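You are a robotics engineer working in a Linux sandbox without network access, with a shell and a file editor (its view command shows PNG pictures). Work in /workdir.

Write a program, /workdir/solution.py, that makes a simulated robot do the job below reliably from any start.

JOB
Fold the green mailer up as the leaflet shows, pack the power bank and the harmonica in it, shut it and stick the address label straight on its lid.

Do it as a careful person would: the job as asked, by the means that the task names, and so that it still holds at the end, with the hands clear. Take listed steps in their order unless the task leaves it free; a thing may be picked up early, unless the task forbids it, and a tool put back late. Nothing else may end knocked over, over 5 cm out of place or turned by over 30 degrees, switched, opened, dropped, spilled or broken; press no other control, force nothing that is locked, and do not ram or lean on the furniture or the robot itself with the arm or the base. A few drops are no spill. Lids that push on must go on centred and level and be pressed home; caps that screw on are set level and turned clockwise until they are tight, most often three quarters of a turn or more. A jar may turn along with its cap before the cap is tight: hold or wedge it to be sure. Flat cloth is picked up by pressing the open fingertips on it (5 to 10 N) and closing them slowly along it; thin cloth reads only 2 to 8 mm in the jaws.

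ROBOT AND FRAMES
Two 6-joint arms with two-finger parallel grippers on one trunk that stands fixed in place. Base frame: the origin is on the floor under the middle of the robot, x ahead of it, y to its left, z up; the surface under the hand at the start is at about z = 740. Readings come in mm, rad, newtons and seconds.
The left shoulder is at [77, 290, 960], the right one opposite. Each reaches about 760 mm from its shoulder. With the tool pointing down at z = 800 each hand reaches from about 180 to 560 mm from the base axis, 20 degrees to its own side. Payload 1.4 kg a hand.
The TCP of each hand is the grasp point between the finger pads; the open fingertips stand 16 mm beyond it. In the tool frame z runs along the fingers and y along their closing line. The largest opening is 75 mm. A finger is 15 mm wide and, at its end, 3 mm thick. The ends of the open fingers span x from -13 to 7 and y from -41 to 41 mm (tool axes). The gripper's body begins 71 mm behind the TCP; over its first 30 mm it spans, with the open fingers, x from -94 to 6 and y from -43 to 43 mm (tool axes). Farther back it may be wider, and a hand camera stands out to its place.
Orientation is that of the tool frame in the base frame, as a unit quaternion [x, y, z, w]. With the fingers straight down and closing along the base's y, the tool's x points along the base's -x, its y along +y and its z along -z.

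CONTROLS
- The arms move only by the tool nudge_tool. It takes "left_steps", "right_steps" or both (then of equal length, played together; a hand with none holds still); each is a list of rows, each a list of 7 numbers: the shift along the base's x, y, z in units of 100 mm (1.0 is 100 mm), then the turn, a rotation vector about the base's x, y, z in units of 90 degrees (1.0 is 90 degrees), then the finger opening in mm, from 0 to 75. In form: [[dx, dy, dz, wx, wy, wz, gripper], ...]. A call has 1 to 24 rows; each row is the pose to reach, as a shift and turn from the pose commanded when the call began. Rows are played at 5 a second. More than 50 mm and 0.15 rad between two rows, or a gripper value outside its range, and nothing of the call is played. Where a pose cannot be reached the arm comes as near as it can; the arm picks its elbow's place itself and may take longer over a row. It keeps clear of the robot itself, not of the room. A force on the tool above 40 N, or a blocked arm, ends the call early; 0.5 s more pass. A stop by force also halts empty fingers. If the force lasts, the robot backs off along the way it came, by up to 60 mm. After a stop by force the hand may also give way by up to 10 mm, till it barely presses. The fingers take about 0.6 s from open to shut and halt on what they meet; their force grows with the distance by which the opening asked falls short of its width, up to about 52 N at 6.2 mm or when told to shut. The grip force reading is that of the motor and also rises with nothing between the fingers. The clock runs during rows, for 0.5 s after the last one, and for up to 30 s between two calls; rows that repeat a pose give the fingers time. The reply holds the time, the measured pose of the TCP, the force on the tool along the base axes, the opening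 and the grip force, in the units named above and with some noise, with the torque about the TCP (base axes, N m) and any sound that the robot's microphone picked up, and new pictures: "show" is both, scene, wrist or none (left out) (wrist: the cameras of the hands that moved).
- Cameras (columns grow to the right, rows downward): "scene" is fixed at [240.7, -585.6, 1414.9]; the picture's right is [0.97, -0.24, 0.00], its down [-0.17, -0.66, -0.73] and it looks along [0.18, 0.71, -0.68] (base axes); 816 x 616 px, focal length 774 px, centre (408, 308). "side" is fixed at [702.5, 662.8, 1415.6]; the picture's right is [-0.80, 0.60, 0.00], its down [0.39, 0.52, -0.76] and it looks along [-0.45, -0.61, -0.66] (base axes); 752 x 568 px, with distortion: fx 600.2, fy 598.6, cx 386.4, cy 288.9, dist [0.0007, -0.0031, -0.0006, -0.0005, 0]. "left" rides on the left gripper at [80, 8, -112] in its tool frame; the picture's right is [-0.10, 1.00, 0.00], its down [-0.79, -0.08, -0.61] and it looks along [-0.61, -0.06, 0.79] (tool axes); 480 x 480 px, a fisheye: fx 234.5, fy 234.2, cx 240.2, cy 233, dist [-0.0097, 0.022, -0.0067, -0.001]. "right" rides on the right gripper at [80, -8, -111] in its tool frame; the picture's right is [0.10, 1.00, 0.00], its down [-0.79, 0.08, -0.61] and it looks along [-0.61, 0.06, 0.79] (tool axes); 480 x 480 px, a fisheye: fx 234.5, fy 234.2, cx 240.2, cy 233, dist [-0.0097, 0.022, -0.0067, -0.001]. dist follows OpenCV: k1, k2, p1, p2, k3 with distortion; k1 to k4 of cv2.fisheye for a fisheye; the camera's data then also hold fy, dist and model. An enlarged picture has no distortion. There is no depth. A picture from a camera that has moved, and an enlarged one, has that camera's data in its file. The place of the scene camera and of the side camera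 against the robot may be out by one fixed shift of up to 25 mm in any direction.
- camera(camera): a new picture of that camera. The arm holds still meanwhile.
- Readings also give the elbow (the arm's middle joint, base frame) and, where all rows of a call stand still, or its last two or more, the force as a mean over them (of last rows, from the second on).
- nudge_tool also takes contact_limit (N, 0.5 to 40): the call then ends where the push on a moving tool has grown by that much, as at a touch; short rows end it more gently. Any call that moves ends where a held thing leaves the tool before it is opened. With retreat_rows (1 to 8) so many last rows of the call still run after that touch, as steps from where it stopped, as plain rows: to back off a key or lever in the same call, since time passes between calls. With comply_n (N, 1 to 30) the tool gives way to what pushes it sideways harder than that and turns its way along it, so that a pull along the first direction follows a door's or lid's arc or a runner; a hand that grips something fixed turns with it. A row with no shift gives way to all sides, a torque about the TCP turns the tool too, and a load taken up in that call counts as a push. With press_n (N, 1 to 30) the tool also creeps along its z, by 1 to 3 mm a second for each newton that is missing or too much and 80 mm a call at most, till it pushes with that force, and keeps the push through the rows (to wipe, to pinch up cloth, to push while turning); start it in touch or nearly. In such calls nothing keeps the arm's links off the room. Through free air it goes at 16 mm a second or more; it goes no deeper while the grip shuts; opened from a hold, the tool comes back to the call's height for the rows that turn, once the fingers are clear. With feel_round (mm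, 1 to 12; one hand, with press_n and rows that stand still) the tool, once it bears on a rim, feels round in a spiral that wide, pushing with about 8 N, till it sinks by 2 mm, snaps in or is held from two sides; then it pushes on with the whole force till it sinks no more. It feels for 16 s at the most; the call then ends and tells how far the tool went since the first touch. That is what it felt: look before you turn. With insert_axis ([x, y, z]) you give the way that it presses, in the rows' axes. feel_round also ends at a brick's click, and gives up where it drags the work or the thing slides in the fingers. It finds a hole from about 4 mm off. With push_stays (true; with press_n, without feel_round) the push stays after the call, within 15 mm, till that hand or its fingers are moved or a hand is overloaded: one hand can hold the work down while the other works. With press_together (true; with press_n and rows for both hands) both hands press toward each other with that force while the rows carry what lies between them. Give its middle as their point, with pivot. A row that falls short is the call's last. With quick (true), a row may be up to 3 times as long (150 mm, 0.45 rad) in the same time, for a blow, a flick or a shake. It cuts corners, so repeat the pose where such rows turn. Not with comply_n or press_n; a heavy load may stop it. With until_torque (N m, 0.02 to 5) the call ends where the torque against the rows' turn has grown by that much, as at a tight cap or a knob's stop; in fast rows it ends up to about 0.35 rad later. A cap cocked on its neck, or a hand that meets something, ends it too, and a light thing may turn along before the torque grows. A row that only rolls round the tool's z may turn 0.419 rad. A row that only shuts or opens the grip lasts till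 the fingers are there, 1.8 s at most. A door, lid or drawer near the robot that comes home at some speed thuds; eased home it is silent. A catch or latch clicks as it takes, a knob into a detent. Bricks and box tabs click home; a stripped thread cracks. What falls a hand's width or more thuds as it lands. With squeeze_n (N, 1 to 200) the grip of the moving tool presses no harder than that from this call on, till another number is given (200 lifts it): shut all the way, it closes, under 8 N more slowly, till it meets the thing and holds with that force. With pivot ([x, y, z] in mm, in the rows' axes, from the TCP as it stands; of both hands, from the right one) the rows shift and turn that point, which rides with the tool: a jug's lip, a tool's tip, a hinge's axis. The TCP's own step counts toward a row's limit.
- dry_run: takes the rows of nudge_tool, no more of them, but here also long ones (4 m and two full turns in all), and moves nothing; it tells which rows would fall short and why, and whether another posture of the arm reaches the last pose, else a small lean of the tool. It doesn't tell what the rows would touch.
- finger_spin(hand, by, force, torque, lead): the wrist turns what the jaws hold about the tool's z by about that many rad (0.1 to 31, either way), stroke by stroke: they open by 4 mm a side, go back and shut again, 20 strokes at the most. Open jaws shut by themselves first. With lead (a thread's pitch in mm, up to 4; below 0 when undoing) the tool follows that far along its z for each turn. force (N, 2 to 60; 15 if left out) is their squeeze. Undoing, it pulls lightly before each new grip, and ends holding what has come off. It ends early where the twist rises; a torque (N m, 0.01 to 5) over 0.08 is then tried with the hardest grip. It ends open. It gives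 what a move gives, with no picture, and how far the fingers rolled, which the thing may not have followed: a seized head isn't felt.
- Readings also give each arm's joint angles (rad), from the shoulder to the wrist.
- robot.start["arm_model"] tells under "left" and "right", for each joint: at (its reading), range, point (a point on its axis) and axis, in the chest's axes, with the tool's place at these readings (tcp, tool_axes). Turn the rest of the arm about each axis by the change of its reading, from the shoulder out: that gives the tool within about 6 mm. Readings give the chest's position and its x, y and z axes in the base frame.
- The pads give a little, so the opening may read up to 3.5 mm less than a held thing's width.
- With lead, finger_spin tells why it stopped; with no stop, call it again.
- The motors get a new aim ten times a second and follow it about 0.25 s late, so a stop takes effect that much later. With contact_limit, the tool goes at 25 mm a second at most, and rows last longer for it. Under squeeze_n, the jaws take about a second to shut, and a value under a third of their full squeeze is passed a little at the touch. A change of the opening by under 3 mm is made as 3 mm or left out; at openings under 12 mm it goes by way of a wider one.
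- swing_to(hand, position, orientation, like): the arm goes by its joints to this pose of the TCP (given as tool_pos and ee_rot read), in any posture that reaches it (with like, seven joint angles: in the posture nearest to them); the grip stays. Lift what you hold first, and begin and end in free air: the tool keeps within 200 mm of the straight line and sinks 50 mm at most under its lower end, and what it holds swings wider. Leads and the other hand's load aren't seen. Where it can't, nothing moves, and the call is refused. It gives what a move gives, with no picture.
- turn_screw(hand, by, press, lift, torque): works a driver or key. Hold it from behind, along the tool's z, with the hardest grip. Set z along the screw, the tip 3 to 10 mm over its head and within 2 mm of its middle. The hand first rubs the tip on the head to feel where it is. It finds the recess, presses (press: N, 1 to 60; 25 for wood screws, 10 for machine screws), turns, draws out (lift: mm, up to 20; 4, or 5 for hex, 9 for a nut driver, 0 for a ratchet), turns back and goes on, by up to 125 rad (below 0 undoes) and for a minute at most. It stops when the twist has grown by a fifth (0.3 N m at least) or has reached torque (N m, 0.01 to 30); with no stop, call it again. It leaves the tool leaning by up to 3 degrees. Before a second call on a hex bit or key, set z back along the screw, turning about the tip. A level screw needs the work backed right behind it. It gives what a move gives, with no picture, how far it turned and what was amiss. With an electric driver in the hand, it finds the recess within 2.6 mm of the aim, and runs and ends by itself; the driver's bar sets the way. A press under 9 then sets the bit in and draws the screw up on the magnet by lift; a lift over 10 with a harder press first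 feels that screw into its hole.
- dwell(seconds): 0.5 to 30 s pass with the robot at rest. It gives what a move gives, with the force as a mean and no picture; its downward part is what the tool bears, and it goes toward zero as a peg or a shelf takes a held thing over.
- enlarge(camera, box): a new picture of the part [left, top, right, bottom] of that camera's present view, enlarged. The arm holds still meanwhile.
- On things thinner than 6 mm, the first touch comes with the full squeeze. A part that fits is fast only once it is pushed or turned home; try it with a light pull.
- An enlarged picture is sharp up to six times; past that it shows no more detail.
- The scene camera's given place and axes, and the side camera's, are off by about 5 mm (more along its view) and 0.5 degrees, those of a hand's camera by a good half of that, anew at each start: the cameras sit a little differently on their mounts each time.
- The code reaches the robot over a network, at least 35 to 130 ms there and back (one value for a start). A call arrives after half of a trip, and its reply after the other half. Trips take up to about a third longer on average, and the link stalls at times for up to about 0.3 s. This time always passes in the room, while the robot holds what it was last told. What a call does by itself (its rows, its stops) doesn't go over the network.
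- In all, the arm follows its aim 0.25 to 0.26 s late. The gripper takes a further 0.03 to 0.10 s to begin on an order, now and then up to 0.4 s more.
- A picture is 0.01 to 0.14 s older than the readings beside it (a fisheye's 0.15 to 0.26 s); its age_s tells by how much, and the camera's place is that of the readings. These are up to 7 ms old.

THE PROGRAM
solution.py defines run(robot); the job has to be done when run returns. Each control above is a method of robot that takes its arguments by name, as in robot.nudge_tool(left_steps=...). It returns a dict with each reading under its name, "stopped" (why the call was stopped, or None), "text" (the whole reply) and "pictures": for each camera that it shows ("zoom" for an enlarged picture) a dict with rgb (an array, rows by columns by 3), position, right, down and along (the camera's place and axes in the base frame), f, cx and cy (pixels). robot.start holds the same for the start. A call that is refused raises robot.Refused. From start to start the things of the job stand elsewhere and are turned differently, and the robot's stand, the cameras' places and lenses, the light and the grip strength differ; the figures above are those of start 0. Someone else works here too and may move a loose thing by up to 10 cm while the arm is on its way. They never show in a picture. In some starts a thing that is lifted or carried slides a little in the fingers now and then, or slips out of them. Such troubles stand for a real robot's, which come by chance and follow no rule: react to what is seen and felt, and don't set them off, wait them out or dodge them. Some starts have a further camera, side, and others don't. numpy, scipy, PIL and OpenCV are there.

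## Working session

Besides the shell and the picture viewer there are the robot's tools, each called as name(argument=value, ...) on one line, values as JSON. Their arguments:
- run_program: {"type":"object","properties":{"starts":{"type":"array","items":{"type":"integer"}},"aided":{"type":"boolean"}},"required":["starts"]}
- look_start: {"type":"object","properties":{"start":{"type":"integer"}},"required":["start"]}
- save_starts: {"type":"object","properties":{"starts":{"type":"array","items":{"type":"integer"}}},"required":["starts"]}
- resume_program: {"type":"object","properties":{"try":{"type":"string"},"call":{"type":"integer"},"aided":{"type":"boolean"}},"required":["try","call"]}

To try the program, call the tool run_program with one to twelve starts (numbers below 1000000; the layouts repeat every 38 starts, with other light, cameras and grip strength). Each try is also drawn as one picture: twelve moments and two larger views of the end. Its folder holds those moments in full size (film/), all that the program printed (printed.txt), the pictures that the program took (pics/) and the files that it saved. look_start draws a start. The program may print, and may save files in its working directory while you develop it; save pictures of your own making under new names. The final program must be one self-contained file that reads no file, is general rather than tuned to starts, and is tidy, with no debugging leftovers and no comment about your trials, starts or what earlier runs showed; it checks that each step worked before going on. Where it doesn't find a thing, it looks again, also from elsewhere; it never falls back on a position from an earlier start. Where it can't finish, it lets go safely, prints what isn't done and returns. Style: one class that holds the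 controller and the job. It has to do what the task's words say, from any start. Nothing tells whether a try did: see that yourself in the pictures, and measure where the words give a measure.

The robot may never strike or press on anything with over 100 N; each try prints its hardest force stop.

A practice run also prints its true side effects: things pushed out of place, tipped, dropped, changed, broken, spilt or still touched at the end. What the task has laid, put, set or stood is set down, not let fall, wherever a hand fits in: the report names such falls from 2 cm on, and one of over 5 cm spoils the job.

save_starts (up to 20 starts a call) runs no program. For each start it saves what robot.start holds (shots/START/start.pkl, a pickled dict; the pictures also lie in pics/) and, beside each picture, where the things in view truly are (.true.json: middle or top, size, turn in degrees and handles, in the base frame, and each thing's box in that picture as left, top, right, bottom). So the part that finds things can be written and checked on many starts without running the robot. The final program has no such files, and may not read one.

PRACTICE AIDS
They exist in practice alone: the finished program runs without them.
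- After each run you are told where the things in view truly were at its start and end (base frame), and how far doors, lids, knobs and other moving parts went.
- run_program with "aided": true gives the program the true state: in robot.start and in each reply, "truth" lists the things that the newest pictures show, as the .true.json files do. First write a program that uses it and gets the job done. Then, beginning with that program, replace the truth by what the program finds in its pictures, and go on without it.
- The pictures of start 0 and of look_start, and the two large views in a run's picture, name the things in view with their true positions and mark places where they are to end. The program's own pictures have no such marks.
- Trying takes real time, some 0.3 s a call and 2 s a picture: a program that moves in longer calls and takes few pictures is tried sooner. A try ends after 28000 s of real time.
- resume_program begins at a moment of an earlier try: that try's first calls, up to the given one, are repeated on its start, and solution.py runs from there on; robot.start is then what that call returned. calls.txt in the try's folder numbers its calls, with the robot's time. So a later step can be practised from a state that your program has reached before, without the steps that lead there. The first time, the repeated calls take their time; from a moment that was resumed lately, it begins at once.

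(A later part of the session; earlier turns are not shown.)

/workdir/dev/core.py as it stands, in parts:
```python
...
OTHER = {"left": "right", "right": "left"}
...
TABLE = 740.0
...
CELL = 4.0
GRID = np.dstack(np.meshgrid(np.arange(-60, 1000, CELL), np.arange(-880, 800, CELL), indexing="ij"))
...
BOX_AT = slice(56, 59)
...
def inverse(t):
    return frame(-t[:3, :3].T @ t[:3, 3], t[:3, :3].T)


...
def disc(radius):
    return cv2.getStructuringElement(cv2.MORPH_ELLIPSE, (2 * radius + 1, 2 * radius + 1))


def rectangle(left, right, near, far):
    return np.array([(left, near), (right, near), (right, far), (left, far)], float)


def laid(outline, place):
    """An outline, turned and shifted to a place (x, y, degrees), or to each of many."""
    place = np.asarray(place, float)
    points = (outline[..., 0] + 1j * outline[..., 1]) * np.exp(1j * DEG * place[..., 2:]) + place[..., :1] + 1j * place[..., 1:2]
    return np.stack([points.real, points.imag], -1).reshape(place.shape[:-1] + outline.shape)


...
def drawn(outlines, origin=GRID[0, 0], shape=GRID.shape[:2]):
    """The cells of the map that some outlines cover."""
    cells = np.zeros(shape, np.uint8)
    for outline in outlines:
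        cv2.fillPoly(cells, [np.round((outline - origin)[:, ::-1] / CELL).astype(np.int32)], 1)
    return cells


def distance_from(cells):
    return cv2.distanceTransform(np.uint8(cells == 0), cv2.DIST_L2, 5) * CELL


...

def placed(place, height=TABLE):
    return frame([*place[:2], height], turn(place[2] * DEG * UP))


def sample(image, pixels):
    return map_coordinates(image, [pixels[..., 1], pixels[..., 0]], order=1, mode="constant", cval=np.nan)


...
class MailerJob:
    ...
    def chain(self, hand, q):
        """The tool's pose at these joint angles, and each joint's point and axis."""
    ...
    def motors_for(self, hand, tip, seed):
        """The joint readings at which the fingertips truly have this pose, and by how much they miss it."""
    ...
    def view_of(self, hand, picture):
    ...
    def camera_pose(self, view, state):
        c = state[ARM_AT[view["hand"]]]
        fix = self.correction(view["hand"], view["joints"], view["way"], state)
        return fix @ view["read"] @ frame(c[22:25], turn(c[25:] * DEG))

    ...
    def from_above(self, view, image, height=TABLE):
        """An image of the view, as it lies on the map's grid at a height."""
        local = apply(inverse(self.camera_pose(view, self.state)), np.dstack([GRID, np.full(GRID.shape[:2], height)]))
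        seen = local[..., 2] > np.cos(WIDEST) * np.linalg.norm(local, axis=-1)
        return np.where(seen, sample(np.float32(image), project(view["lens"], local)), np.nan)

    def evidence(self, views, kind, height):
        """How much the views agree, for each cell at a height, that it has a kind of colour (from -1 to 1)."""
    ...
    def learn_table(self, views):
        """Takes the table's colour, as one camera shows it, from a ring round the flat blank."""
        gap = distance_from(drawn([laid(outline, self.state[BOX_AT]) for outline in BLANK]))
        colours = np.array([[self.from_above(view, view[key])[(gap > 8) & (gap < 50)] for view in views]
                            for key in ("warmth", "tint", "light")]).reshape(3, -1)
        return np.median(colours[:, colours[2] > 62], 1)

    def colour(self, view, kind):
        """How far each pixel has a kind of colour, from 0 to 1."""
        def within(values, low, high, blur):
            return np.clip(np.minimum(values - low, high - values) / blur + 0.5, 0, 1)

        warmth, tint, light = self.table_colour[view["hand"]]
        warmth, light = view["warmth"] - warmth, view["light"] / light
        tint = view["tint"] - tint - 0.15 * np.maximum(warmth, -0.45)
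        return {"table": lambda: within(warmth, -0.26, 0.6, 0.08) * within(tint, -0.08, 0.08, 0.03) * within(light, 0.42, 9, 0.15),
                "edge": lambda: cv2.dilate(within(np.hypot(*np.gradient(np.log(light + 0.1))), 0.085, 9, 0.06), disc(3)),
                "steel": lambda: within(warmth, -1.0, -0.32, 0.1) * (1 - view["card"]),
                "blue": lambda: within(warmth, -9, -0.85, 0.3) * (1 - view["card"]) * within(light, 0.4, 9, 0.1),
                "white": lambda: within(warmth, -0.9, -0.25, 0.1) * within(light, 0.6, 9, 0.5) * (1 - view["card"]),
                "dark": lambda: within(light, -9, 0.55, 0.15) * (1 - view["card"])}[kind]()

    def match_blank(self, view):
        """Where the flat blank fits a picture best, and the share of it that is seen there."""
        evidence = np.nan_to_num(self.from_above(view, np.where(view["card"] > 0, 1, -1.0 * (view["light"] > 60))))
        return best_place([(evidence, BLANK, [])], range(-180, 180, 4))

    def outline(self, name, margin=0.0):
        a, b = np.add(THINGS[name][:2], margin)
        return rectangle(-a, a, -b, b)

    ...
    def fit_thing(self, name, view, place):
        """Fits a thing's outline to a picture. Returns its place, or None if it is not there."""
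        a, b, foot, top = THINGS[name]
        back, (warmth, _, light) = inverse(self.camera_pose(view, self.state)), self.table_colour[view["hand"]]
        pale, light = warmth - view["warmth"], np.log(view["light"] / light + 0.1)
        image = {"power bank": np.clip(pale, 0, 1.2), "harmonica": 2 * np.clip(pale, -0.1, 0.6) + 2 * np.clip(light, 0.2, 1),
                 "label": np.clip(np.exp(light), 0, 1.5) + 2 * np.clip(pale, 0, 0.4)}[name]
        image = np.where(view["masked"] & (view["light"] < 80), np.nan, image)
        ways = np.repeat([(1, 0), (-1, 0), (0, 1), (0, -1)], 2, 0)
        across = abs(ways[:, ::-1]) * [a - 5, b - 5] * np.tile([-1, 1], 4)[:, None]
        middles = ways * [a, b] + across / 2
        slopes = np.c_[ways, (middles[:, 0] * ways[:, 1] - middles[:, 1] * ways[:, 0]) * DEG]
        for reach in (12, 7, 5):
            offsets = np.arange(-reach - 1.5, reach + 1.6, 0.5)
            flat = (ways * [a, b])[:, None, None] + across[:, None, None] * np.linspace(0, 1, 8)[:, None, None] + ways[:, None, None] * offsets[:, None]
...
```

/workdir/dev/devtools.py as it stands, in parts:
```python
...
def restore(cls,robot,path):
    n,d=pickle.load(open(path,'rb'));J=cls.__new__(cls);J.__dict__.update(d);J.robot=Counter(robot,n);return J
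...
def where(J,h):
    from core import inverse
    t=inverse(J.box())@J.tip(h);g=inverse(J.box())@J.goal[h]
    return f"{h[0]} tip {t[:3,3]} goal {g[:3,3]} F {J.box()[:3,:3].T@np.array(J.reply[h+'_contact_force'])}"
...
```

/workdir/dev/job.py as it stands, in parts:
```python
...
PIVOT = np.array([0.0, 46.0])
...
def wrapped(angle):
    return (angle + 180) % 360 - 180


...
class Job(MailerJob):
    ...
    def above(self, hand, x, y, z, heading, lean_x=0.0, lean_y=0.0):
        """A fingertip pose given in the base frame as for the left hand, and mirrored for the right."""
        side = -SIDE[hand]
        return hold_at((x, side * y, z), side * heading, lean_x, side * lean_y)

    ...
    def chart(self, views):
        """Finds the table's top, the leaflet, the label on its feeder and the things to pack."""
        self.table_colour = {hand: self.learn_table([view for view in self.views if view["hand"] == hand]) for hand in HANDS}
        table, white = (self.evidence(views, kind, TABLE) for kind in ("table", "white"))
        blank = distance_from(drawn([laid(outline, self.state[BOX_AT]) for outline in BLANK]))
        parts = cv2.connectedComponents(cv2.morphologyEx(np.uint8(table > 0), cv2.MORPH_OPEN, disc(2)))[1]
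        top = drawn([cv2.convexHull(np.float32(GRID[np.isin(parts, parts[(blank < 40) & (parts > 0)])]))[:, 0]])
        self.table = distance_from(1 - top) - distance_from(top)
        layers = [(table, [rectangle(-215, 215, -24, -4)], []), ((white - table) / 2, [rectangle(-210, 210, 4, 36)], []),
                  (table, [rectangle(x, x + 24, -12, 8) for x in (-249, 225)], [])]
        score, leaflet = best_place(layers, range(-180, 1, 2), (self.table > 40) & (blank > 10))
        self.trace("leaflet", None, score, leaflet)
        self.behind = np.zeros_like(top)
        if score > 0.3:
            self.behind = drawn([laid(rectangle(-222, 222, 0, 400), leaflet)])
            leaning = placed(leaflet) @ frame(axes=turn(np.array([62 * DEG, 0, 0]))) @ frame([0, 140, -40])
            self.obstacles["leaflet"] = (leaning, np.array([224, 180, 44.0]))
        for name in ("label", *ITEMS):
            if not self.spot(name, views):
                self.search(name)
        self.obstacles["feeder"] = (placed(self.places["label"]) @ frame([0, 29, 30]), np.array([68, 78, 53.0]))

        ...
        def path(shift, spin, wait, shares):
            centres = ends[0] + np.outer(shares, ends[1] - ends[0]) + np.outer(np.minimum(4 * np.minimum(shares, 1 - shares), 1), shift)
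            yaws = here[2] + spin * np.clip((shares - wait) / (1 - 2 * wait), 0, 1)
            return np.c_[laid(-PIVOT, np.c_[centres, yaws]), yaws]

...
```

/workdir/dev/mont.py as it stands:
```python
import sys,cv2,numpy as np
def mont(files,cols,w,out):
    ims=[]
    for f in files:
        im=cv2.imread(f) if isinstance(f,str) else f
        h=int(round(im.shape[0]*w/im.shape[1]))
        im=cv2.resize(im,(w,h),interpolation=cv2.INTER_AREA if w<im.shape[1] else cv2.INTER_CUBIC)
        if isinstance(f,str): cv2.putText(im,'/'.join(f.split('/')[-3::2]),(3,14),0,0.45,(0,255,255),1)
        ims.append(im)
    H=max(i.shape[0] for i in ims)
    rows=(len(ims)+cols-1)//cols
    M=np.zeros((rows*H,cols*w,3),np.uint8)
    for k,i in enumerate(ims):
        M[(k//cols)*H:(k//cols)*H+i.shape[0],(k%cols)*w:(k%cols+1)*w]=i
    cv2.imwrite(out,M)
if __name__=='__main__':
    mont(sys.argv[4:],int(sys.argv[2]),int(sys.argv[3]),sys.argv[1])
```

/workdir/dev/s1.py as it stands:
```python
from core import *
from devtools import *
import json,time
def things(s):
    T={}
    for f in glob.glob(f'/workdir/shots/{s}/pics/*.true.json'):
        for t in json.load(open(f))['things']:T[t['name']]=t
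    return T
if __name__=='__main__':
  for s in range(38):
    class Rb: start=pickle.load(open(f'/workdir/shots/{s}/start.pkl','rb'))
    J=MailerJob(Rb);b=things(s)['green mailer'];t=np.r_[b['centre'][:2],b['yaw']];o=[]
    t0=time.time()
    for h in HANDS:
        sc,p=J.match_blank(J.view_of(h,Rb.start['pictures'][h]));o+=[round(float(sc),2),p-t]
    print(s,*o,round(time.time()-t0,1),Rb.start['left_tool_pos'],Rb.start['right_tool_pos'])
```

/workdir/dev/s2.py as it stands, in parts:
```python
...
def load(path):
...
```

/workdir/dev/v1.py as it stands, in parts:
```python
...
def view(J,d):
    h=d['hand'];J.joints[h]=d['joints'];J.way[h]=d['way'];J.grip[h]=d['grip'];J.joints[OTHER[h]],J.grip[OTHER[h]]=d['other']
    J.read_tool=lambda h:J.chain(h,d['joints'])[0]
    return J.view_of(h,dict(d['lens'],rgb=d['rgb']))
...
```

```bash
cd /workdir/dev; export OMP_NUM_THREADS=1 OPENBLAS_NUM_THREADS=1; cat > c1.py <<'E'
"""offline survey: rebuilds the estimate from the saved survey looks and charts"""
import sys,glob,os,time
from job import *
from devtools import *
from s1 import things
def surveyed(run):
    run='/workdir/runs/'+run;ck=sorted(glob.glob(run+'/ck_*.pkl'))[0]
    class Rb: start=None;Refused=Exception
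    J=restore(Job,Rb,ck);ns=sorted(int(f[:-4]) for f in os.listdir(run+'/v'))
    D=[pickle.load(open(f'{run}/v/{n}.pkl','rb')) for n in ns[:9]]
    J.state=D[-1]['state'].copy() if 'state' in D[-1] else J.state
    V=[]
    for d in D[:8]:
        h=d['hand'];J.joints[h]=d['joints'];J.way[h]=d['way'];J.grip[h]=d['grip']
        if 'other' in d:J.joints[OTHER[h]],J.grip[OTHER[h]]=d['other']
        else:J.joints[OTHER[h]]=J.motors_for(OTHER[h],J.above(OTHER[h],290,340,950,180),J.joints[OTHER[h]])[0]
        J.read_tool=lambda h:J.chain(h,d['joints'])[0]
        V.append(J.view_of(h,dict(d['lens'],rgb=d['rgb'])))
    J.state=D[7]['state'].copy();J.views=[V[0],V[1],V[4],V[5]];J.places={};J.obstacles={}
    return J,V
RUNS=[os.path.basename(r) for r in sorted(glob.glob('/workdir/runs/06[3-9]_*')+glob.glob('/workdir/runs/0[7-9]?_*')) if os.path.exists(r+'/v/21.pkl')]
def test(run):
    J,V=surveyed(run);s=int(run.split('start')[1])%38;sc={};J.trace=lambda t,h,v,*a:sc.__setitem__(t,round(float(v),2));J.search=lambda n:J.places.__setitem__(n,np.array([400,-400,0.]))
    J.chart(V);T=things(s);T['label']=T.get('address label',dict(centre=[65,-614],yaw=-162));o=''
    for n,p in J.places.items():
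        t=np.r_[T[n]['centre'][:2],T[n]['yaw']];e=np.r_[(p-t)[:2],(p[2]-t[2]+90)%180-90 if n!='label' else wrapped(p[2]-t[2])]
        o+=f' {n[:3]} {sc[n]:.2f}'+(f' BAD{e}' if abs(e).max()>15 else '')
    return J,V,f"{run} leaf {sc['leaflet']:.2f}{o}"
if __name__=='__main__':
    from multiprocessing import Pool
    def f(r):return test(r)[2]
    with Pool(2) as p:
        for l in p.imap(f,sys.argv[1:] or RUNS):print(l)
E
time python c1.py
```

```text
063_start0 leaf 0.88 lab 0.87 pow 0.86 har 0.78
063_start13 leaf 0.89 lab 0.87 pow 0.93 har 0.89
063_start2 leaf 0.81 lab 0.85 pow 0.83 har 0.70
063_start22 leaf 0.74 lab 0.82 pow 0.78 har 0.62
063_start26 leaf 0.78 lab 0.85 pow 0.71 har 0.86
063_start31 leaf 0.87 lab 0.87 pow 0.63 har 0.82
063_start33 leaf 0.83 lab 0.83 pow 0.74 har 0.65
063_start37 leaf 0.85 lab 0.77 pow 0.84 har 0.81
063_start4 leaf 0.80 lab 0.75 pow 0.85 har 0.54
063_start9 leaf 0.74 lab 0.81 pow 0.71 har 0.76
064_start40 leaf 0.82 lab 0.80 pow 0.82 har 0.41
064_start45 leaf 0.80 lab 0.82 pow 0.88 har 0.79
064_start47 leaf 0.80 lab 0.83 pow 0.80 har 0.81
064_start51 leaf 0.88 lab 0.84 pow 0.95 har 0.90
064_start53 leaf 0.60 lab 0.74 pow 0.73 har 0.50 BAD[-262.0  -22.0  -65.0]
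064_start60 leaf 0.80 lab 0.81 pow 0.78 har 0.76
064_start63 leaf 0.48 lab 0.27 BAD[-231.0   93.0   63.0] pow 0.74 har 0.46 BAD[ 157.0 -585.0   56.0]
064_start64 leaf 0.80 lab 0.85 pow 0.81 har 0.91
064_start69 leaf 0.84 lab 0.88 pow 0.56 har 0.87
064_start72 leaf 0.67 lab 0.84 pow 0.80 har 0.62
real	0m46.950s
user	1m30.149s
sys	0m1.919s
```

```bash
cd /workdir/dev; export OMP_NUM_THREADS=1 OPENBLAS_NUM_THREADS=1; cat > c2.py <<'E'
from c1 import *
from mont import mont
def top(J,V,z):
    tot=0;w=1e-3
    for v in V:
        c=np.dstack([J.from_above(v,np.where(v['masked'],np.nan,v['rgb'][...,k]),z) for k in(2,1,0)]);eye=J.camera_pose(v,J.state)[:3,3]
        s=(np.isfinite(c[...,0])/(1+((GRID-eye[:2])**2).sum(2)/(eye[2]-z)**2)**2)[...,None];tot=tot+s*np.nan_to_num(c);w=w+s
    return np.uint8(tot/w)
def g(e):return cv2.cvtColor(np.uint8(np.clip(e*127+128,0,255)),cv2.COLOR_GRAY2BGR)
ims=[]
for r in sys.argv[2:]:
    J,V,l=test(r);print(l,J.table_colour)
    for k in sys.argv[1].split(','):
        im=top(J,V,758) if k=='rgb' else g(J.evidence(V,k,{'table':740,'white':815,'dark':815}.get(k,758)))
        im[abs(J.table)<5]=(0,0,255);ims.append(np.ascontiguousarray(im[::-1,::-1]))
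mont(ims,len(sys.argv[1].split(',')),400,'/workdir/view/a.png')
E
python c2.py rgb,table,steel,white 064_start53 064_start63 064_start40
```

```text
064_start53 leaf 0.60 lab 0.74 pow 0.73 har 0.50 BAD[-262.0  -22.0  -65.0] {'left': array([  0.4,   0.1, 151.8], dtype=float32), 'right': array([  0.2,   0.0, 157.4], dtype=float32)}
064_start63 leaf 0.48 lab 0.27 BAD[-231.0   93.0   63.0] pow 0.74 har 0.46 BAD[ 157.0 -585.0   56.0] {'left': array([  0.2,   0.0, 183.9], dtype=float32), 'right': array([  0.2,   0.0, 195.6], dtype=float32)}
064_start40 leaf 0.82 lab 0.80 pow 0.82 har 0.41 {'left': array([  0.3,   0.0, 144.2], dtype=float32), 'right': array([  0.2,   0.0, 152.0], dtype=float32)}
```

View /workdir/view/a.png

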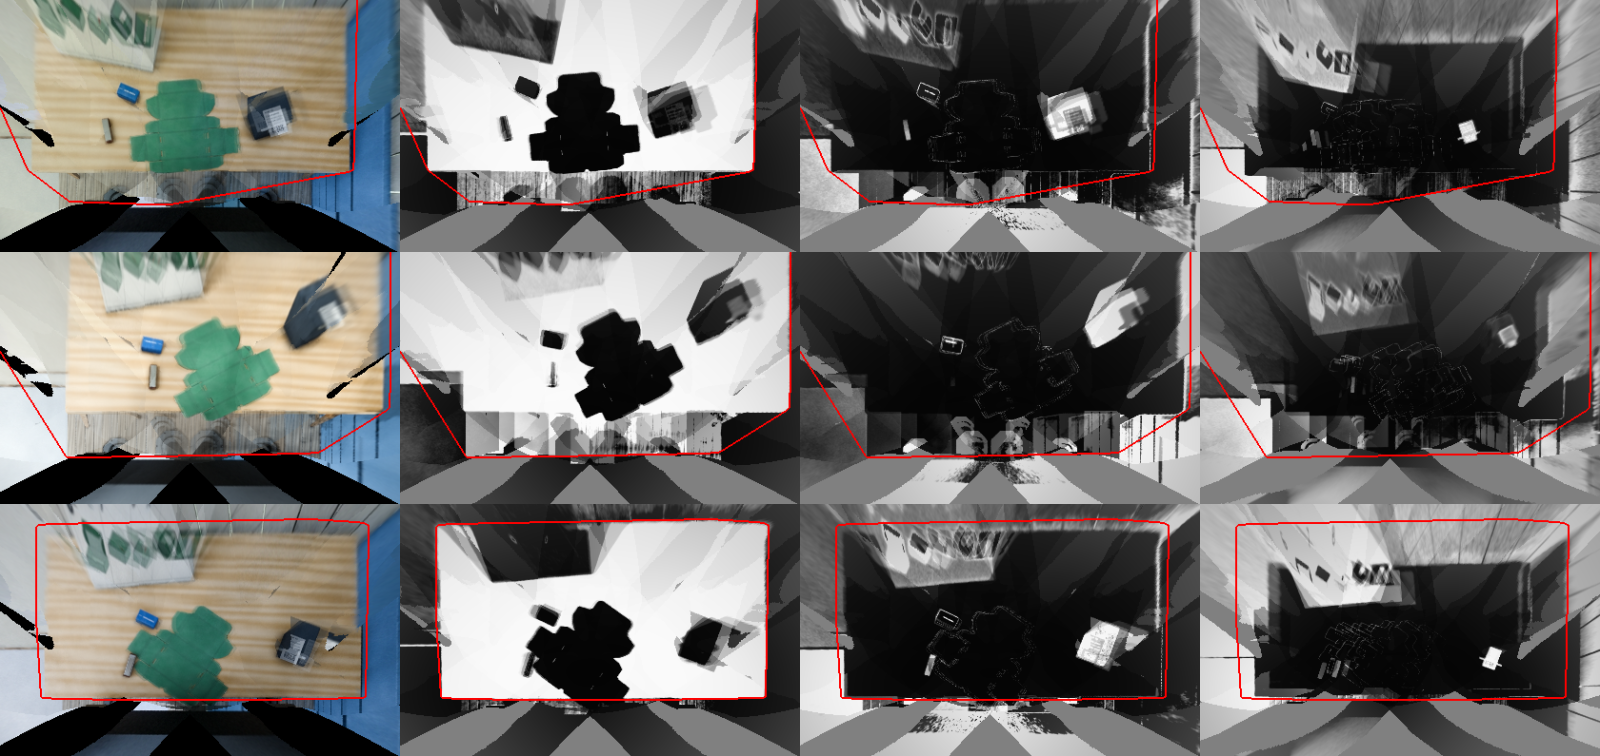

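```bash
cd /workdir/dev; export OMP_NUM_THREADS=1 OPENBLAS_NUM_THREADS=1; cat > c3.py <<'E'
from c1 import *
def f(run):
    J,V=surveyed(run);s=int(run.split('start')[1])%38;T=things(s);T['label']=T.get('address label',dict(centre=[65,-614],yaw=-162))
    gap=distance_from(drawn([laid(o,J.state[BOX_AT]) for o in BLANK]));out=run[-7:]
    def med(vs,mask,z):
        c=np.array([[J.from_above(v,np.where(v['masked'],np.nan,v['rgb'][...,k]),z)[mask] for v in vs] for k in range(3)])
        with np.errstate(all='ignore'):return np.nanmedian(c,2).T
    def wl(c):return np.array([np.log((c[...,0]+4)/(c[...,2]+4)),c.mean(-1)]).T
    for h,vs,n in(('left',V[:4],'harmonica'),('right',V[4:],'label')):
        t=np.nanmedian(med(vs,(gap>8)&(gap<50),740),0);p=np.r_[T[n]['centre'][:2],T[n]['yaw']]
        m=drawn([laid(J.outline(n,-5),p)])>0;c=wl(med(vs,m,THINGS[n][3]));tw=wl(t)
        out+=f' | {t.astype(int)} w{tw[0]:.2f} '+' '.join(f'{tw[0]-a:.2f}/{b/tw[1]:.2f}' for a,b in c if np.isfinite(a))
    return out
import warnings;warnings.simplefilter('ignore')
from multiprocessing import Pool
with Pool(2) as p:
    for l in p.imap(f,RUNS):print(l)
E
python c3.py
```

```text
_start0 | [161 142 115] w0.33 0.41/1.74 0.40/1.74 0.57/0.93 | [139 121  95] w0.37 0.47/1.59 0.47/1.61 0.47/1.68
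start13 | [153 129  90] w0.51 0.59/1.47 0.56/1.62 | [136 112  79] w0.52 0.60/1.42 0.60/1.35 0.61/1.44
_start2 | [180 156 120] w0.40 0.40/1.66 0.30/0.30 0.56/1.11 | [148 129 103] w0.35 0.50/1.42 0.49/1.47 0.48/1.44
start22 | [172 148 121] w0.34 0.39/1.48 0.41/1.40 0.46/0.78 | [157 137 114] w0.31 0.40/1.25 0.39/1.38
start26 | [140 118  85] w0.47 0.55/1.84 0.64/0.58 0.58/0.94 | [132 112  81] w0.47 0.59/1.73 0.58/1.53 0.58/1.58 0.58/1.63
start31 | [162 142 109] w0.38 0.61/0.76 0.62/0.78 0.59/0.83 | [159 134  99] w0.46 0.55/1.35 0.53/1.42
start33 | [150 124  90] w0.49 0.54/0.86 0.57/0.95 0.56/0.87 0.53/0.74 | [148 140 103] w0.35 0.63/1.26 0.61/1.53
start37 | [157 130  96] w0.47 0.49/1.86 0.09/0.21 0.53/1.37 | [130 111  80] w0.47 0.57/1.40 0.57/1.37 0.56/1.51
_start4 | [172 141 104] w0.49 0.52/0.88 0.46/0.84 | [144 119  86] w0.50 0.60/1.40 0.59/1.41
_start9 | [171 156 129] w0.27 0.49/0.28 0.63/0.37 | [140 128 101] w0.31 0.48/1.43 0.49/1.49 0.48/1.44
start40 | [168 149 127] w0.27 0.31/1.49 0.21/0.34 0.39/1.14 | [165 150 129] w0.24 0.37/1.30 0.36/1.26 0.36/1.27
start45 | [147 129  96] w0.41 0.55/1.40 0.52/1.70 0.61/0.82 | [133 119  88] w0.39 0.58/1.42 0.57/1.40 0.58/1.46
start47 | [151 127  95] w0.45 0.43/0.21 0.72/0.33 | [143 123  93] w0.42 0.56/1.42 0.57/1.41 0.56/1.51
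start51 | [147 123  90] w0.47 0.63/1.26 0.58/1.78 | [148 122  82] w0.57 0.63/1.43 0.63/1.43 0.64/1.36
start53 | [175 155 115] w0.41 0.36/1.07 0.39/0.95 0.39/0.83 | [174 160 137] w0.23 0.35/1.21 0.34/1.27 0.35/1.29
start60 | [180 161 131] w0.31 0.42/1.36 0.42/1.39 0.48/0.75 | [153 134 110] w0.32 0.43/1.28 0.43/1.44
start63 | [208 186 153] w0.30 0.22/0.76 0.33/0.97 0.27/0.76 0.25/0.76 | [230 206 172] w0.28 0.30/1.12 0.07/1.01
start64 | [142 120  89] w0.45 0.52/1.61 0.68/0.80 0.60/0.80 | [134 117  85] w0.43 0.59/1.56 0.56/1.60 0.57/1.65 0.57/1.69
start69 | [150 129 101] w0.38 0.57/0.63 0.61/0.84 0.55/0.71 | [141 123  97] w0.36 0.51/1.43 0.49/1.53
start72 | [180 155 121] w0.39 0.42/0.94 0.45/0.88 0.43/0.79 | [158 135 105] w0.40 0.47/1.29 0.46/1.35 0.46/1.15
```

save_starts(starts=[1000,1001,1002,1003,1004,1005,1006,1007,1008,1009,1010,1011,1012,1013,1014,1015,1016,1017,1018,1019])

```text
shots/1000: start.pkl, pics/000_scene.true.json, pics/000_right.true.json, pics/000_left.true.json, pics/000_side.true.json
shots/1001: start.pkl, pics/000_scene.true.json, pics/000_right.true.json, pics/000_left.true.json, pics/000_side.true.json
shots/1002: start.pkl, pics/000_scene.true.json, pics/000_right.true.json, pics/000_left.true.json, pics/000_side.true.json
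shots/1003: start.pkl, pics/000_scene.true.json, pics/000_right.true.json, pics/000_left.true.json, pics/000_side.true.json
shots/1004: start.pkl, pics/000_scene.true.json, pics/000_right.true.json, pics/000_left.true.json, pics/000_side.true.json
shots/1005: start.pkl, pics/000_scene.true.json, pics/000_right.true.json, pics/000_left.true.json, pics/000_side.true.json
shots/1006: start.pkl, pics/000_scene.true.json, pics/000_right.true.json, pics/000_left.true.json, pics/000_side.true.json
shots/1007: start.pkl, pics/000_scene.true.json, pics/000_right.true.json, pics/000_left.true.json, pics/000_side.true.json
shots/1008: start.pkl, pics/000_scene.true.json, pics/000_right.true.json, pics/000_left.true.json, pics/000_side.true.json
shots/1009: start.pkl, pics/000_scene.true.json, pics/000_right.true.json, pics/000_left.true.json, pics/000_side.true.json
shots/1010: start.pkl, pics/000_scene.true.json, pics/000_right.true.json, pics/000_left.true.json, pics/000_side.true.json
shots/1011: start.pkl, pics/000_scene.true.json, pics/000_right.true.json, pics/000_left.true.json, pics/000_side.true.json
shots/1012: start.pkl, pics/000_scene.true.json, pics/000_right.true.json, pics/000_left.true.json, pics/000_side.true.json
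shots/1013: start.pkl, pics/000_scene.true.json, pics/000_right.true.json, pics/000_left.true.json, pics/000_side.true.json
shots/1014: start.pkl, pics/000_scene.true.json, pics/000_right.true.json, pics/000_left.true.json, pics/000_side.true.json
shots/1015: start.pkl, pics/000_scene.true.json, pics/000_right.true.json, pics/000_left.true.json, pics/000_side.true.json
shots/1016: start.pkl, pics/000_scene.true.json, pics/000_right.true.json, pics/000_left.true.json, pics/000_side.true.json
shots/1017: start.pkl, pics/000_scene.true.json, pics/000_right.true.json, pics/000_left.true.json, pics/000_side.true.json
shots/1018: start.pkl, pics/000_scene.true.json, pics/000_right.true.json, pics/000_left.true.json, pics/000_side.true.json
shots/1019: start.pkl, pics/000_scene.true.json, pics/000_right.true.json, pics/000_left.true.json, pics/000_side.true.json
```

```bash
cd /workdir/dev; export OMP_NUM_THREADS=1; python - <<'E'
import json,glob,cv2,numpy as np
from mont import mont
from s1 import things
for s in (1000,1001,1019):
    T=things(s);L=things(s%38);print(s,[(n,T[n]['centre'][:2],L[n]['centre'][:2]) for n in('green mailer','harmonica') if n in T])
fs=[f'/workdir/shots/{s}/pics/000_left.png' for s in list(range(1000,1020))+list(range(0,38,2))]
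ims=[]
for f in fs:
    im=cv2.imread(f)[:340];cv2.putText(im,f.split('/')[3],(3,30),0,1,(0,255,255),2);ims.append(im)
mont(ims,8,190,'/workdir/view/a.png')
E
```

```text
1000 [('green mailer', [398.0, -62.0], [398.0, -62.0]), ('harmonica', [402.0, 256.0], [402.0, 256.0])]
1001 [('green mailer', [254.0, -54.0], [254.0, -54.0]), ('harmonica', [229.0, 221.0], [229.0, 221.0])]
1019 [('green mailer', [265.0, -140.0], [265.0, -140.0]), ('harmonica', [385.0, 143.0], [385.0, 143.0])]
```

View /workdir/view/a.png

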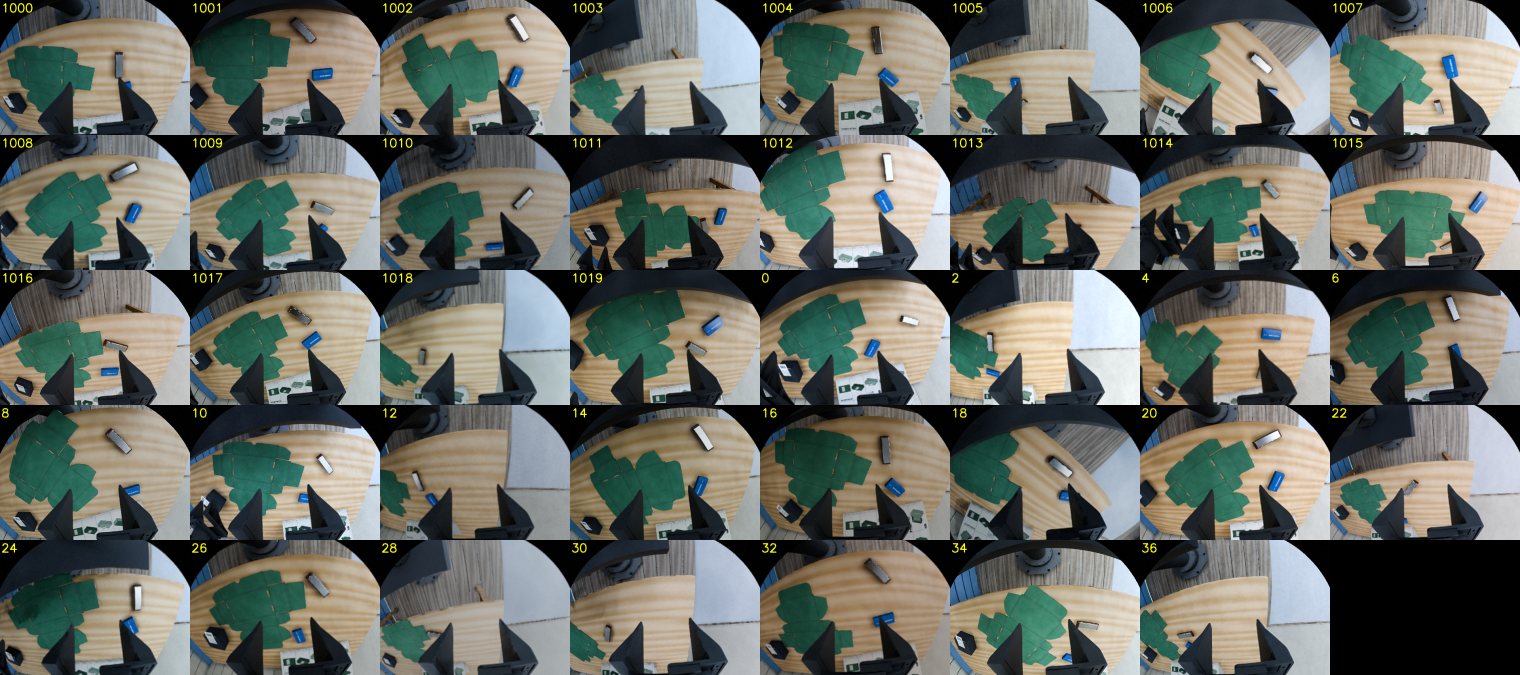

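```bash
cd /workdir/dev; export OMP_NUM_THREADS=1 OPENBLAS_NUM_THREADS=1; cp core.py core_v9.py; cp job.py job_v9.py; python - <<'E'
import re
c=open('core.py').read()
c=c.replace('''def placed(place, height=TABLE):''','''def best_rectangle(evidence, centre):
    """The outline of the rectangle round a point that takes in the most of a map's evidence."""
    steps, middle, best = np.arange(-1440, 1441, 8.0), 180, (-np.inf, None)
    for yaw in np.arange(0, 90, 1.5):
        points = laid(np.dstack(np.meshgrid(steps, steps, indexing="ij")), (*centre, yaw))
        cells, spans = sample(evidence, (points - GRID[0, 0])[..., ::-1] / CELL), [(middle - 20, middle + 20)] * 2
        for axis in (0, 1, 0, 1):
            sums = np.nan_to_num(np.moveaxis(cells, axis, 0)[:, slice(*spans[1 - axis])], nan=-0.1).sum(1).cumsum()
            spans[axis] = sums[:middle].argmin(), middle + sums[middle:].argmax()
        if (score := sums[spans[1][1]] - sums[spans[1][0]]) > best[0]:
            best = score, laid(rectangle(*steps[np.ravel(spans)] + 4), (*centre, yaw))
    return best[1]


def placed(place, height=TABLE):''')
a=c.index('        warmth, tint, light = self.table_colour[view["hand"]]\n        warmth, light = view["warmth"]')
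b=c.index('    def match_blank')
c=c[:a]+'''        pale, light = self.shades(view)
        tint = view["tint"] - self.table_colour[view["hand"]][1] + 0.06 * np.minimum(pale, 1.1)
        plain = 1 - view["card"]
        return {"table": lambda: within(pale + np.maximum(0.9 - light, 0), -1.5, 0.5, 0.2) * within(tint, -0.08, 0.08, 0.03),
                "edge": lambda: cv2.dilate(within(np.hypot(*np.gradient(np.log(light + 0.1))), 0.075, 9, 0.06), disc(3)),
                "steel": lambda: np.maximum(within(pale, 0.55, 2.4, 0.25), within(light, -9, 0.45, 0.15) * (pale < 2.4)) * plain,
                "blue": lambda: within(pale, 2.2, 99, 0.7) * plain * within(light, 0.35, 9, 0.1),
                "white": lambda: within(pale, 0.55, 2.3, 0.25) * within(light, 0.55, 9, 0.5) * plain,
                "dark": lambda: within(light, -9, 0.58, 0.15) * plain}[kind]()

'''+c[b:]
c=c.replace('''    def colour(self, view, kind):''','''    def shades(self, view):
        """How much paler than the table each pixel is (1 for a grey), and how light it is against the table."""
        warmth, _, light = self.table_colour[view["hand"]]
        return (warmth - view["warmth"]) / np.clip(warmth, 0.27, 0.48), view["light"] / light

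    def colour(self, view, kind):''')
c=c.replace('''        back, (warmth, _, light) = inverse(self.camera_pose(view, self.state)), self.table_colour[view["hand"]]
        pale, light = warmth - view["warmth"], np.log(view["light"] / light + 0.1)
        image = {"power bank": np.clip(pale, 0, 1.2), "harmonica": 2 * np.clip(pale, -0.1, 0.6) + 2 * np.clip(light, 0.2, 1),
                 "label": np.clip(np.exp(light), 0, 1.5) + 2 * np.clip(pale, 0, 0.4)}[name]''','''        back, (pale, light) = inverse(self.camera_pose(view, self.state)), self.shades(view)
        image = {"power bank": 0.4 * np.clip(pale, 0, 3), "harmonica": 0.8 * np.clip(pale, -0.25, 1.5) + np.clip(2 * light, 2.2, 4) * 0.7,
                 "label": np.clip(light, 0, 1.4) + 0.8 * np.clip(pale, 0, 1)}[name]''')
open('core.py','w').write(c)
j=open('job.py').read()
a=j.index('        parts = cv2.connectedComponents');b=j.index('        self.table = distance_from(1 - top)')
j=j[:a]+'''        top = drawn([best_rectangle(np.where(blank < 8, 0, table), laid(PIVOT, self.state[BOX_AT]))])
'''+j[b:]
open('job.py','w').write(j)
E
python c1.py; python c2.py rgb,table,steel,white 064_start53 064_start63 064_start40
```

```text
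063_start0 leaf 0.20 lab 0.87 pow 0.18 BAD[ -53.0 -616.0   29.0] har 0.31 BAD[  70.0 -802.0  -77.0]
063_start13 leaf 0.84 lab 0.88 pow 0.89 har 0.82
063_start2 leaf 0.83 lab 0.86 pow 0.86 har 0.87
063_start22 leaf 0.72 lab 0.83 pow 0.79 har 0.70
063_start26 leaf 0.22 lab 0.85 pow 0.16 BAD[-177.0 -629.0  -16.0] har 0.35 BAD[  63.0 -699.0  -42.0]
063_start31 leaf 0.84 lab 0.87 pow 0.69 har 0.85
063_start33 leaf 0.33 lab 0.74 pow 0.26 BAD[  96.0 -658.0   21.0] har 0.46
063_start37 leaf 0.83 lab 0.77 pow 0.75 har 0.83
063_start4 leaf 0.78 lab 0.76 pow 0.73 har 0.61
063_start9 leaf 0.71 lab 0.82 pow 0.76 har 0.88
064_start40 leaf 0.83 lab 0.82 pow 0.89 har 0.88
064_start45 leaf 0.82 lab 0.83 pow 0.90 har 0.69
064_start47 leaf 0.77 lab 0.83 pow 0.80 har 0.94
064_start51 leaf 0.84 lab 0.85 pow 0.93 har 0.80
064_start53 leaf 0.72 lab 0.90 pow 0.77 har 0.61
064_start60 leaf 0.80 lab 0.82 pow 0.79 har 0.67
064_start63 leaf 0.69 lab 0.65 pow 0.87 har 0.66
064_start64 leaf 0.19 lab 0.86 pow 0.15 BAD[-177.0 -629.0  -16.0] har 0.32 BAD[  63.0 -699.0  -42.0]
064_start69 leaf 0.80 lab 0.88 pow 0.76 har 0.90
064_start72 leaf 0.61 lab 0.85 pow 0.81 har 0.65
064_start53 leaf 0.72 lab 0.90 pow 0.77 har 0.61 {'left': array([  0.4,   0.1, 151.8], dtype=float32), 'right': array([  0.2,   0.0, 157.4], dtype=float32)}
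064_start63 leaf 0.69 lab 0.65 pow 0.87 har 0.66 {'left': array([  0.2,   0.0, 183.9], dtype=float32), 'right': array([  0.2,   0.0, 195.6], dtype=float32)}
064_start40 leaf 0.83 lab 0.82 pow 0.89 har 0.88 {'left': array([  0.3,   0.0, 144.2], dtype=float32), 'right': array([  0.2,   0.0, 152.0], dtype=float32)}
```

View /workdir/view/a.png

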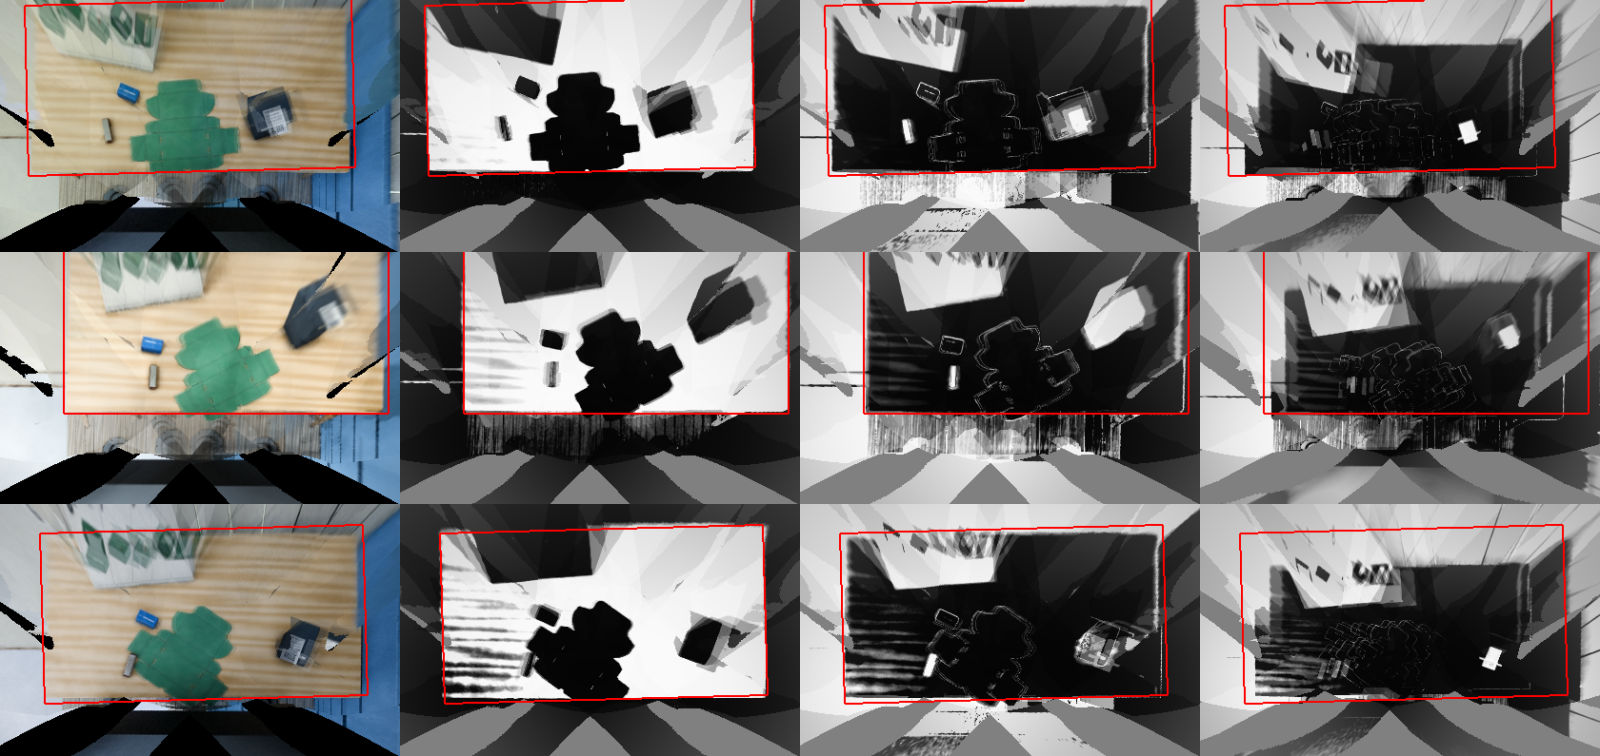

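```bash
cd /workdir/dev; export OMP_NUM_THREADS=1 OPENBLAS_NUM_THREADS=1; cat > c4.py <<'E'
from c1 import *
import warnings;warnings.simplefilter('ignore')
def f(run):
    J,V=surveyed(run);J.table_colour={h:J.learn_table([v for v in J.views if v['hand']==h]) for h in HANDS}
    out=[]
    for k in (0,1,2):
        tot=0;w=1e-3
        for v in V:
            im=(*J.shades(v),v['tint']-J.table_colour[v['hand']][1])[k]
            c=J.from_above(v,np.where(v['masked'],np.nan,im),740);eye=J.camera_pose(v,J.state)[:3,3]
            s=np.isfinite(c)/(1+((GRID-eye[:2])**2).sum(2)/(eye[2]-740)**2)**2;tot=tot+s*np.nan_to_num(c);w=w+s
        out.append(tot/w)
    return out
from multiprocessing import Pool
with Pool(2) as p:R=p.map(f,RUNS)
pickle.dump(dict(zip(RUNS,R)),open('/tmp/c4.pkl','wb'))
from mont import mont
ims=[]
for r,m in zip(RUNS,R):
    if r[-7:] in('_start0','start26','start33','start63'):
        for a,(lo,hi) in zip(m,((-.5,2),(0,1.5),(-.15,.15))):ims.append(cv2.applyColorMap(np.uint8(np.clip((a-lo)/(hi-lo),0,1)*255)[::-1,::-1].copy(),cv2.COLORMAP_TURBO))
mont(ims,3,400,'/workdir/view/a.png')
E
python c4.py
```

```text
(no output)
```

View /workdir/view/a.png

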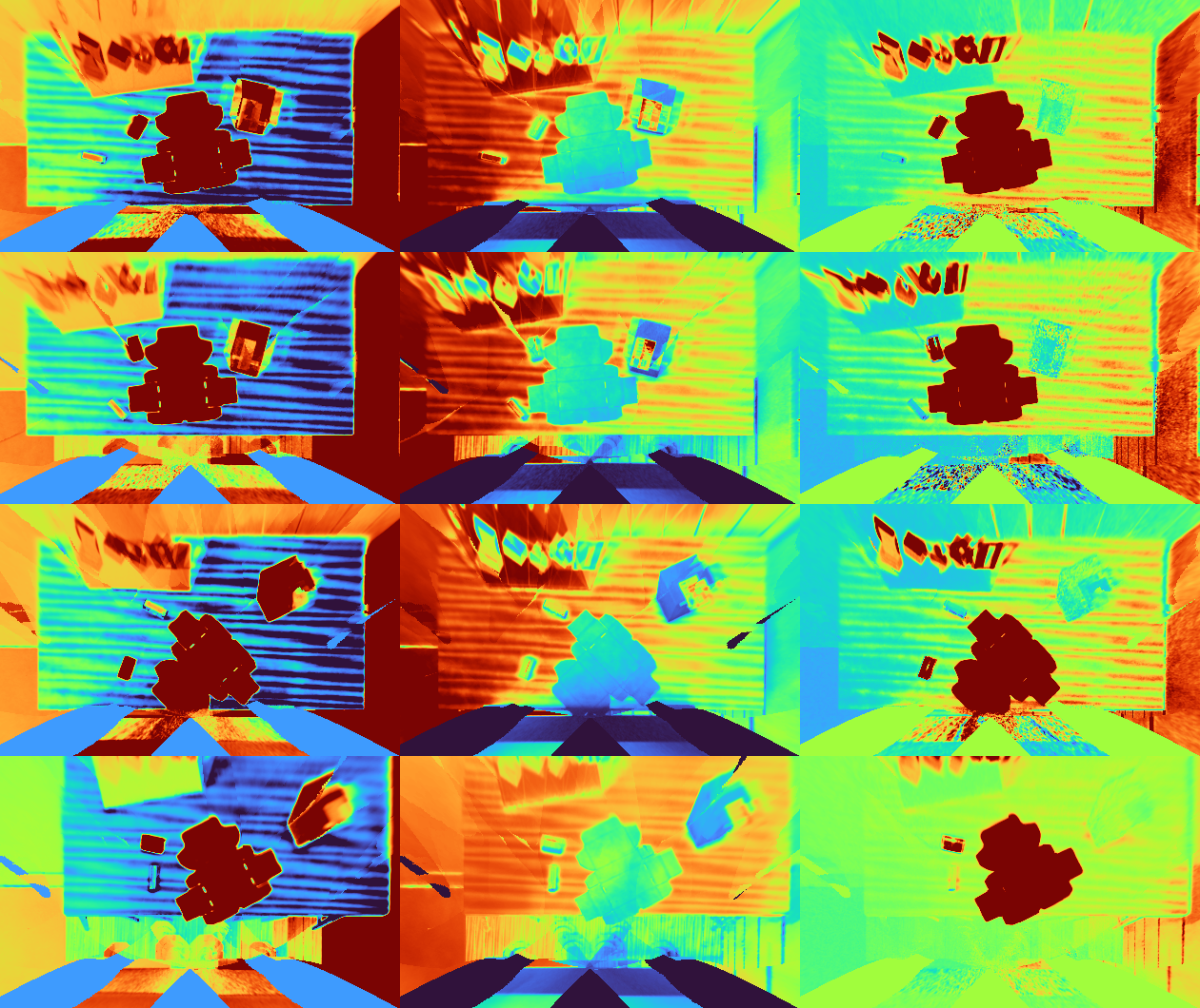

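```bash
cd /workdir/dev; export OMP_NUM_THREADS=1 OPENBLAS_NUM_THREADS=1; python - <<'E'
c=open('core.py').read()
c=c.replace('''        return (warmth - view["warmth"]) / np.clip(warmth, 0.27, 0.48), view["light"] / light''','''        light = view["light"] / light
        return (warmth - view["warmth"]) / np.clip(warmth, 0.27, 0.48) - 0.65 * np.clip(light - 1, -0.4, 0.5), light''')
c=c.replace('''        tint = view["tint"] - self.table_colour[view["hand"]][1] + 0.06 * np.minimum(pale, 1.1)
        plain = 1 - view["card"]
        return {"table": lambda: within(pale + np.maximum(0.9 - light, 0), -1.5, 0.5, 0.2) * within(tint, -0.08, 0.08, 0.03),''','''        tint, plain = view["tint"] - self.table_colour[view["hand"]][1], 1 - view["card"]
        return {"table": lambda: within(pale, -1.5, 0.5, 0.2) * within(tint, -0.12, 0.1, 0.03) * within(light, 0.4, 9, 0.15),''')
open('core.py','w').write(c)
E
sed -i 's/    return J,V,f"{run} leaf/    A=(J.table>0).sum()*16e-6;ys=GRID[J.table>0];return J,V,f"{run} x{ys[:,0].min():.0f} y{ys[:,1].min():.0f}..{ys[:,1].max():.0f} leaf/' c1.py; python c1.py
```

```text
063_start0 x132 y-688..692 leaf 0.86 lab 0.87 pow 0.88 har 0.80
063_start13 x144 y-740..636 leaf 0.90 lab 0.88 pow 0.88 har 0.87
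063_start2 x184 y-732..628 leaf 0.83 lab 0.86 pow 0.86 har 0.89
063_start22 x276 y-680..688 leaf 0.72 lab 0.83 pow 0.79 har 0.72
063_start26 x232 y-680..688 leaf 0.79 lab 0.85 pow 0.70 har 0.88
063_start31 x136 y-788..588 leaf 0.85 lab 0.87 pow 0.65 har 0.86
063_start33 x128 y-740..648 leaf 0.81 lab 0.74 pow 0.60 har 0.68
063_start37 x152 y-792..584 leaf 0.84 lab 0.77 pow 0.72 har 0.83
063_start4 x276 y-840..536 leaf 0.79 lab 0.76 pow 0.69 har 0.61
063_start9 x216 y-840..548 leaf 0.72 lab 0.81 pow 0.76 har 0.69
064_start40 x160 y-744..636 leaf 0.83 lab 0.82 pow 0.89 har 0.90
064_start45 x232 y-792..584 leaf 0.82 lab 0.83 pow 0.90 har 0.87
064_start47 x216 y-840..548 leaf 0.79 lab 0.83 pow 0.79 har 0.95
064_start51 x144 y-748..636 leaf 0.89 lab 0.85 pow 0.92 har 0.84
064_start53 x260 y-692..700 leaf 0.67 lab 0.88 pow 0.78 har 0.61
064_start60 x276 y-680..688 leaf 0.80 lab 0.82 pow 0.79 har 0.83
064_start63 x328 y-832..536 leaf 0.69 lab 0.65 pow 0.86 har 0.70
064_start64 x216 y-696..692 leaf 0.80 lab 0.86 pow 0.79 har 0.91
064_start69 x152 y-788..588 leaf 0.82 lab 0.88 pow 0.73 har 0.91
064_start72 x276 y-740..636 leaf 0.63 lab 0.85 pow 0.80 har 0.68
```

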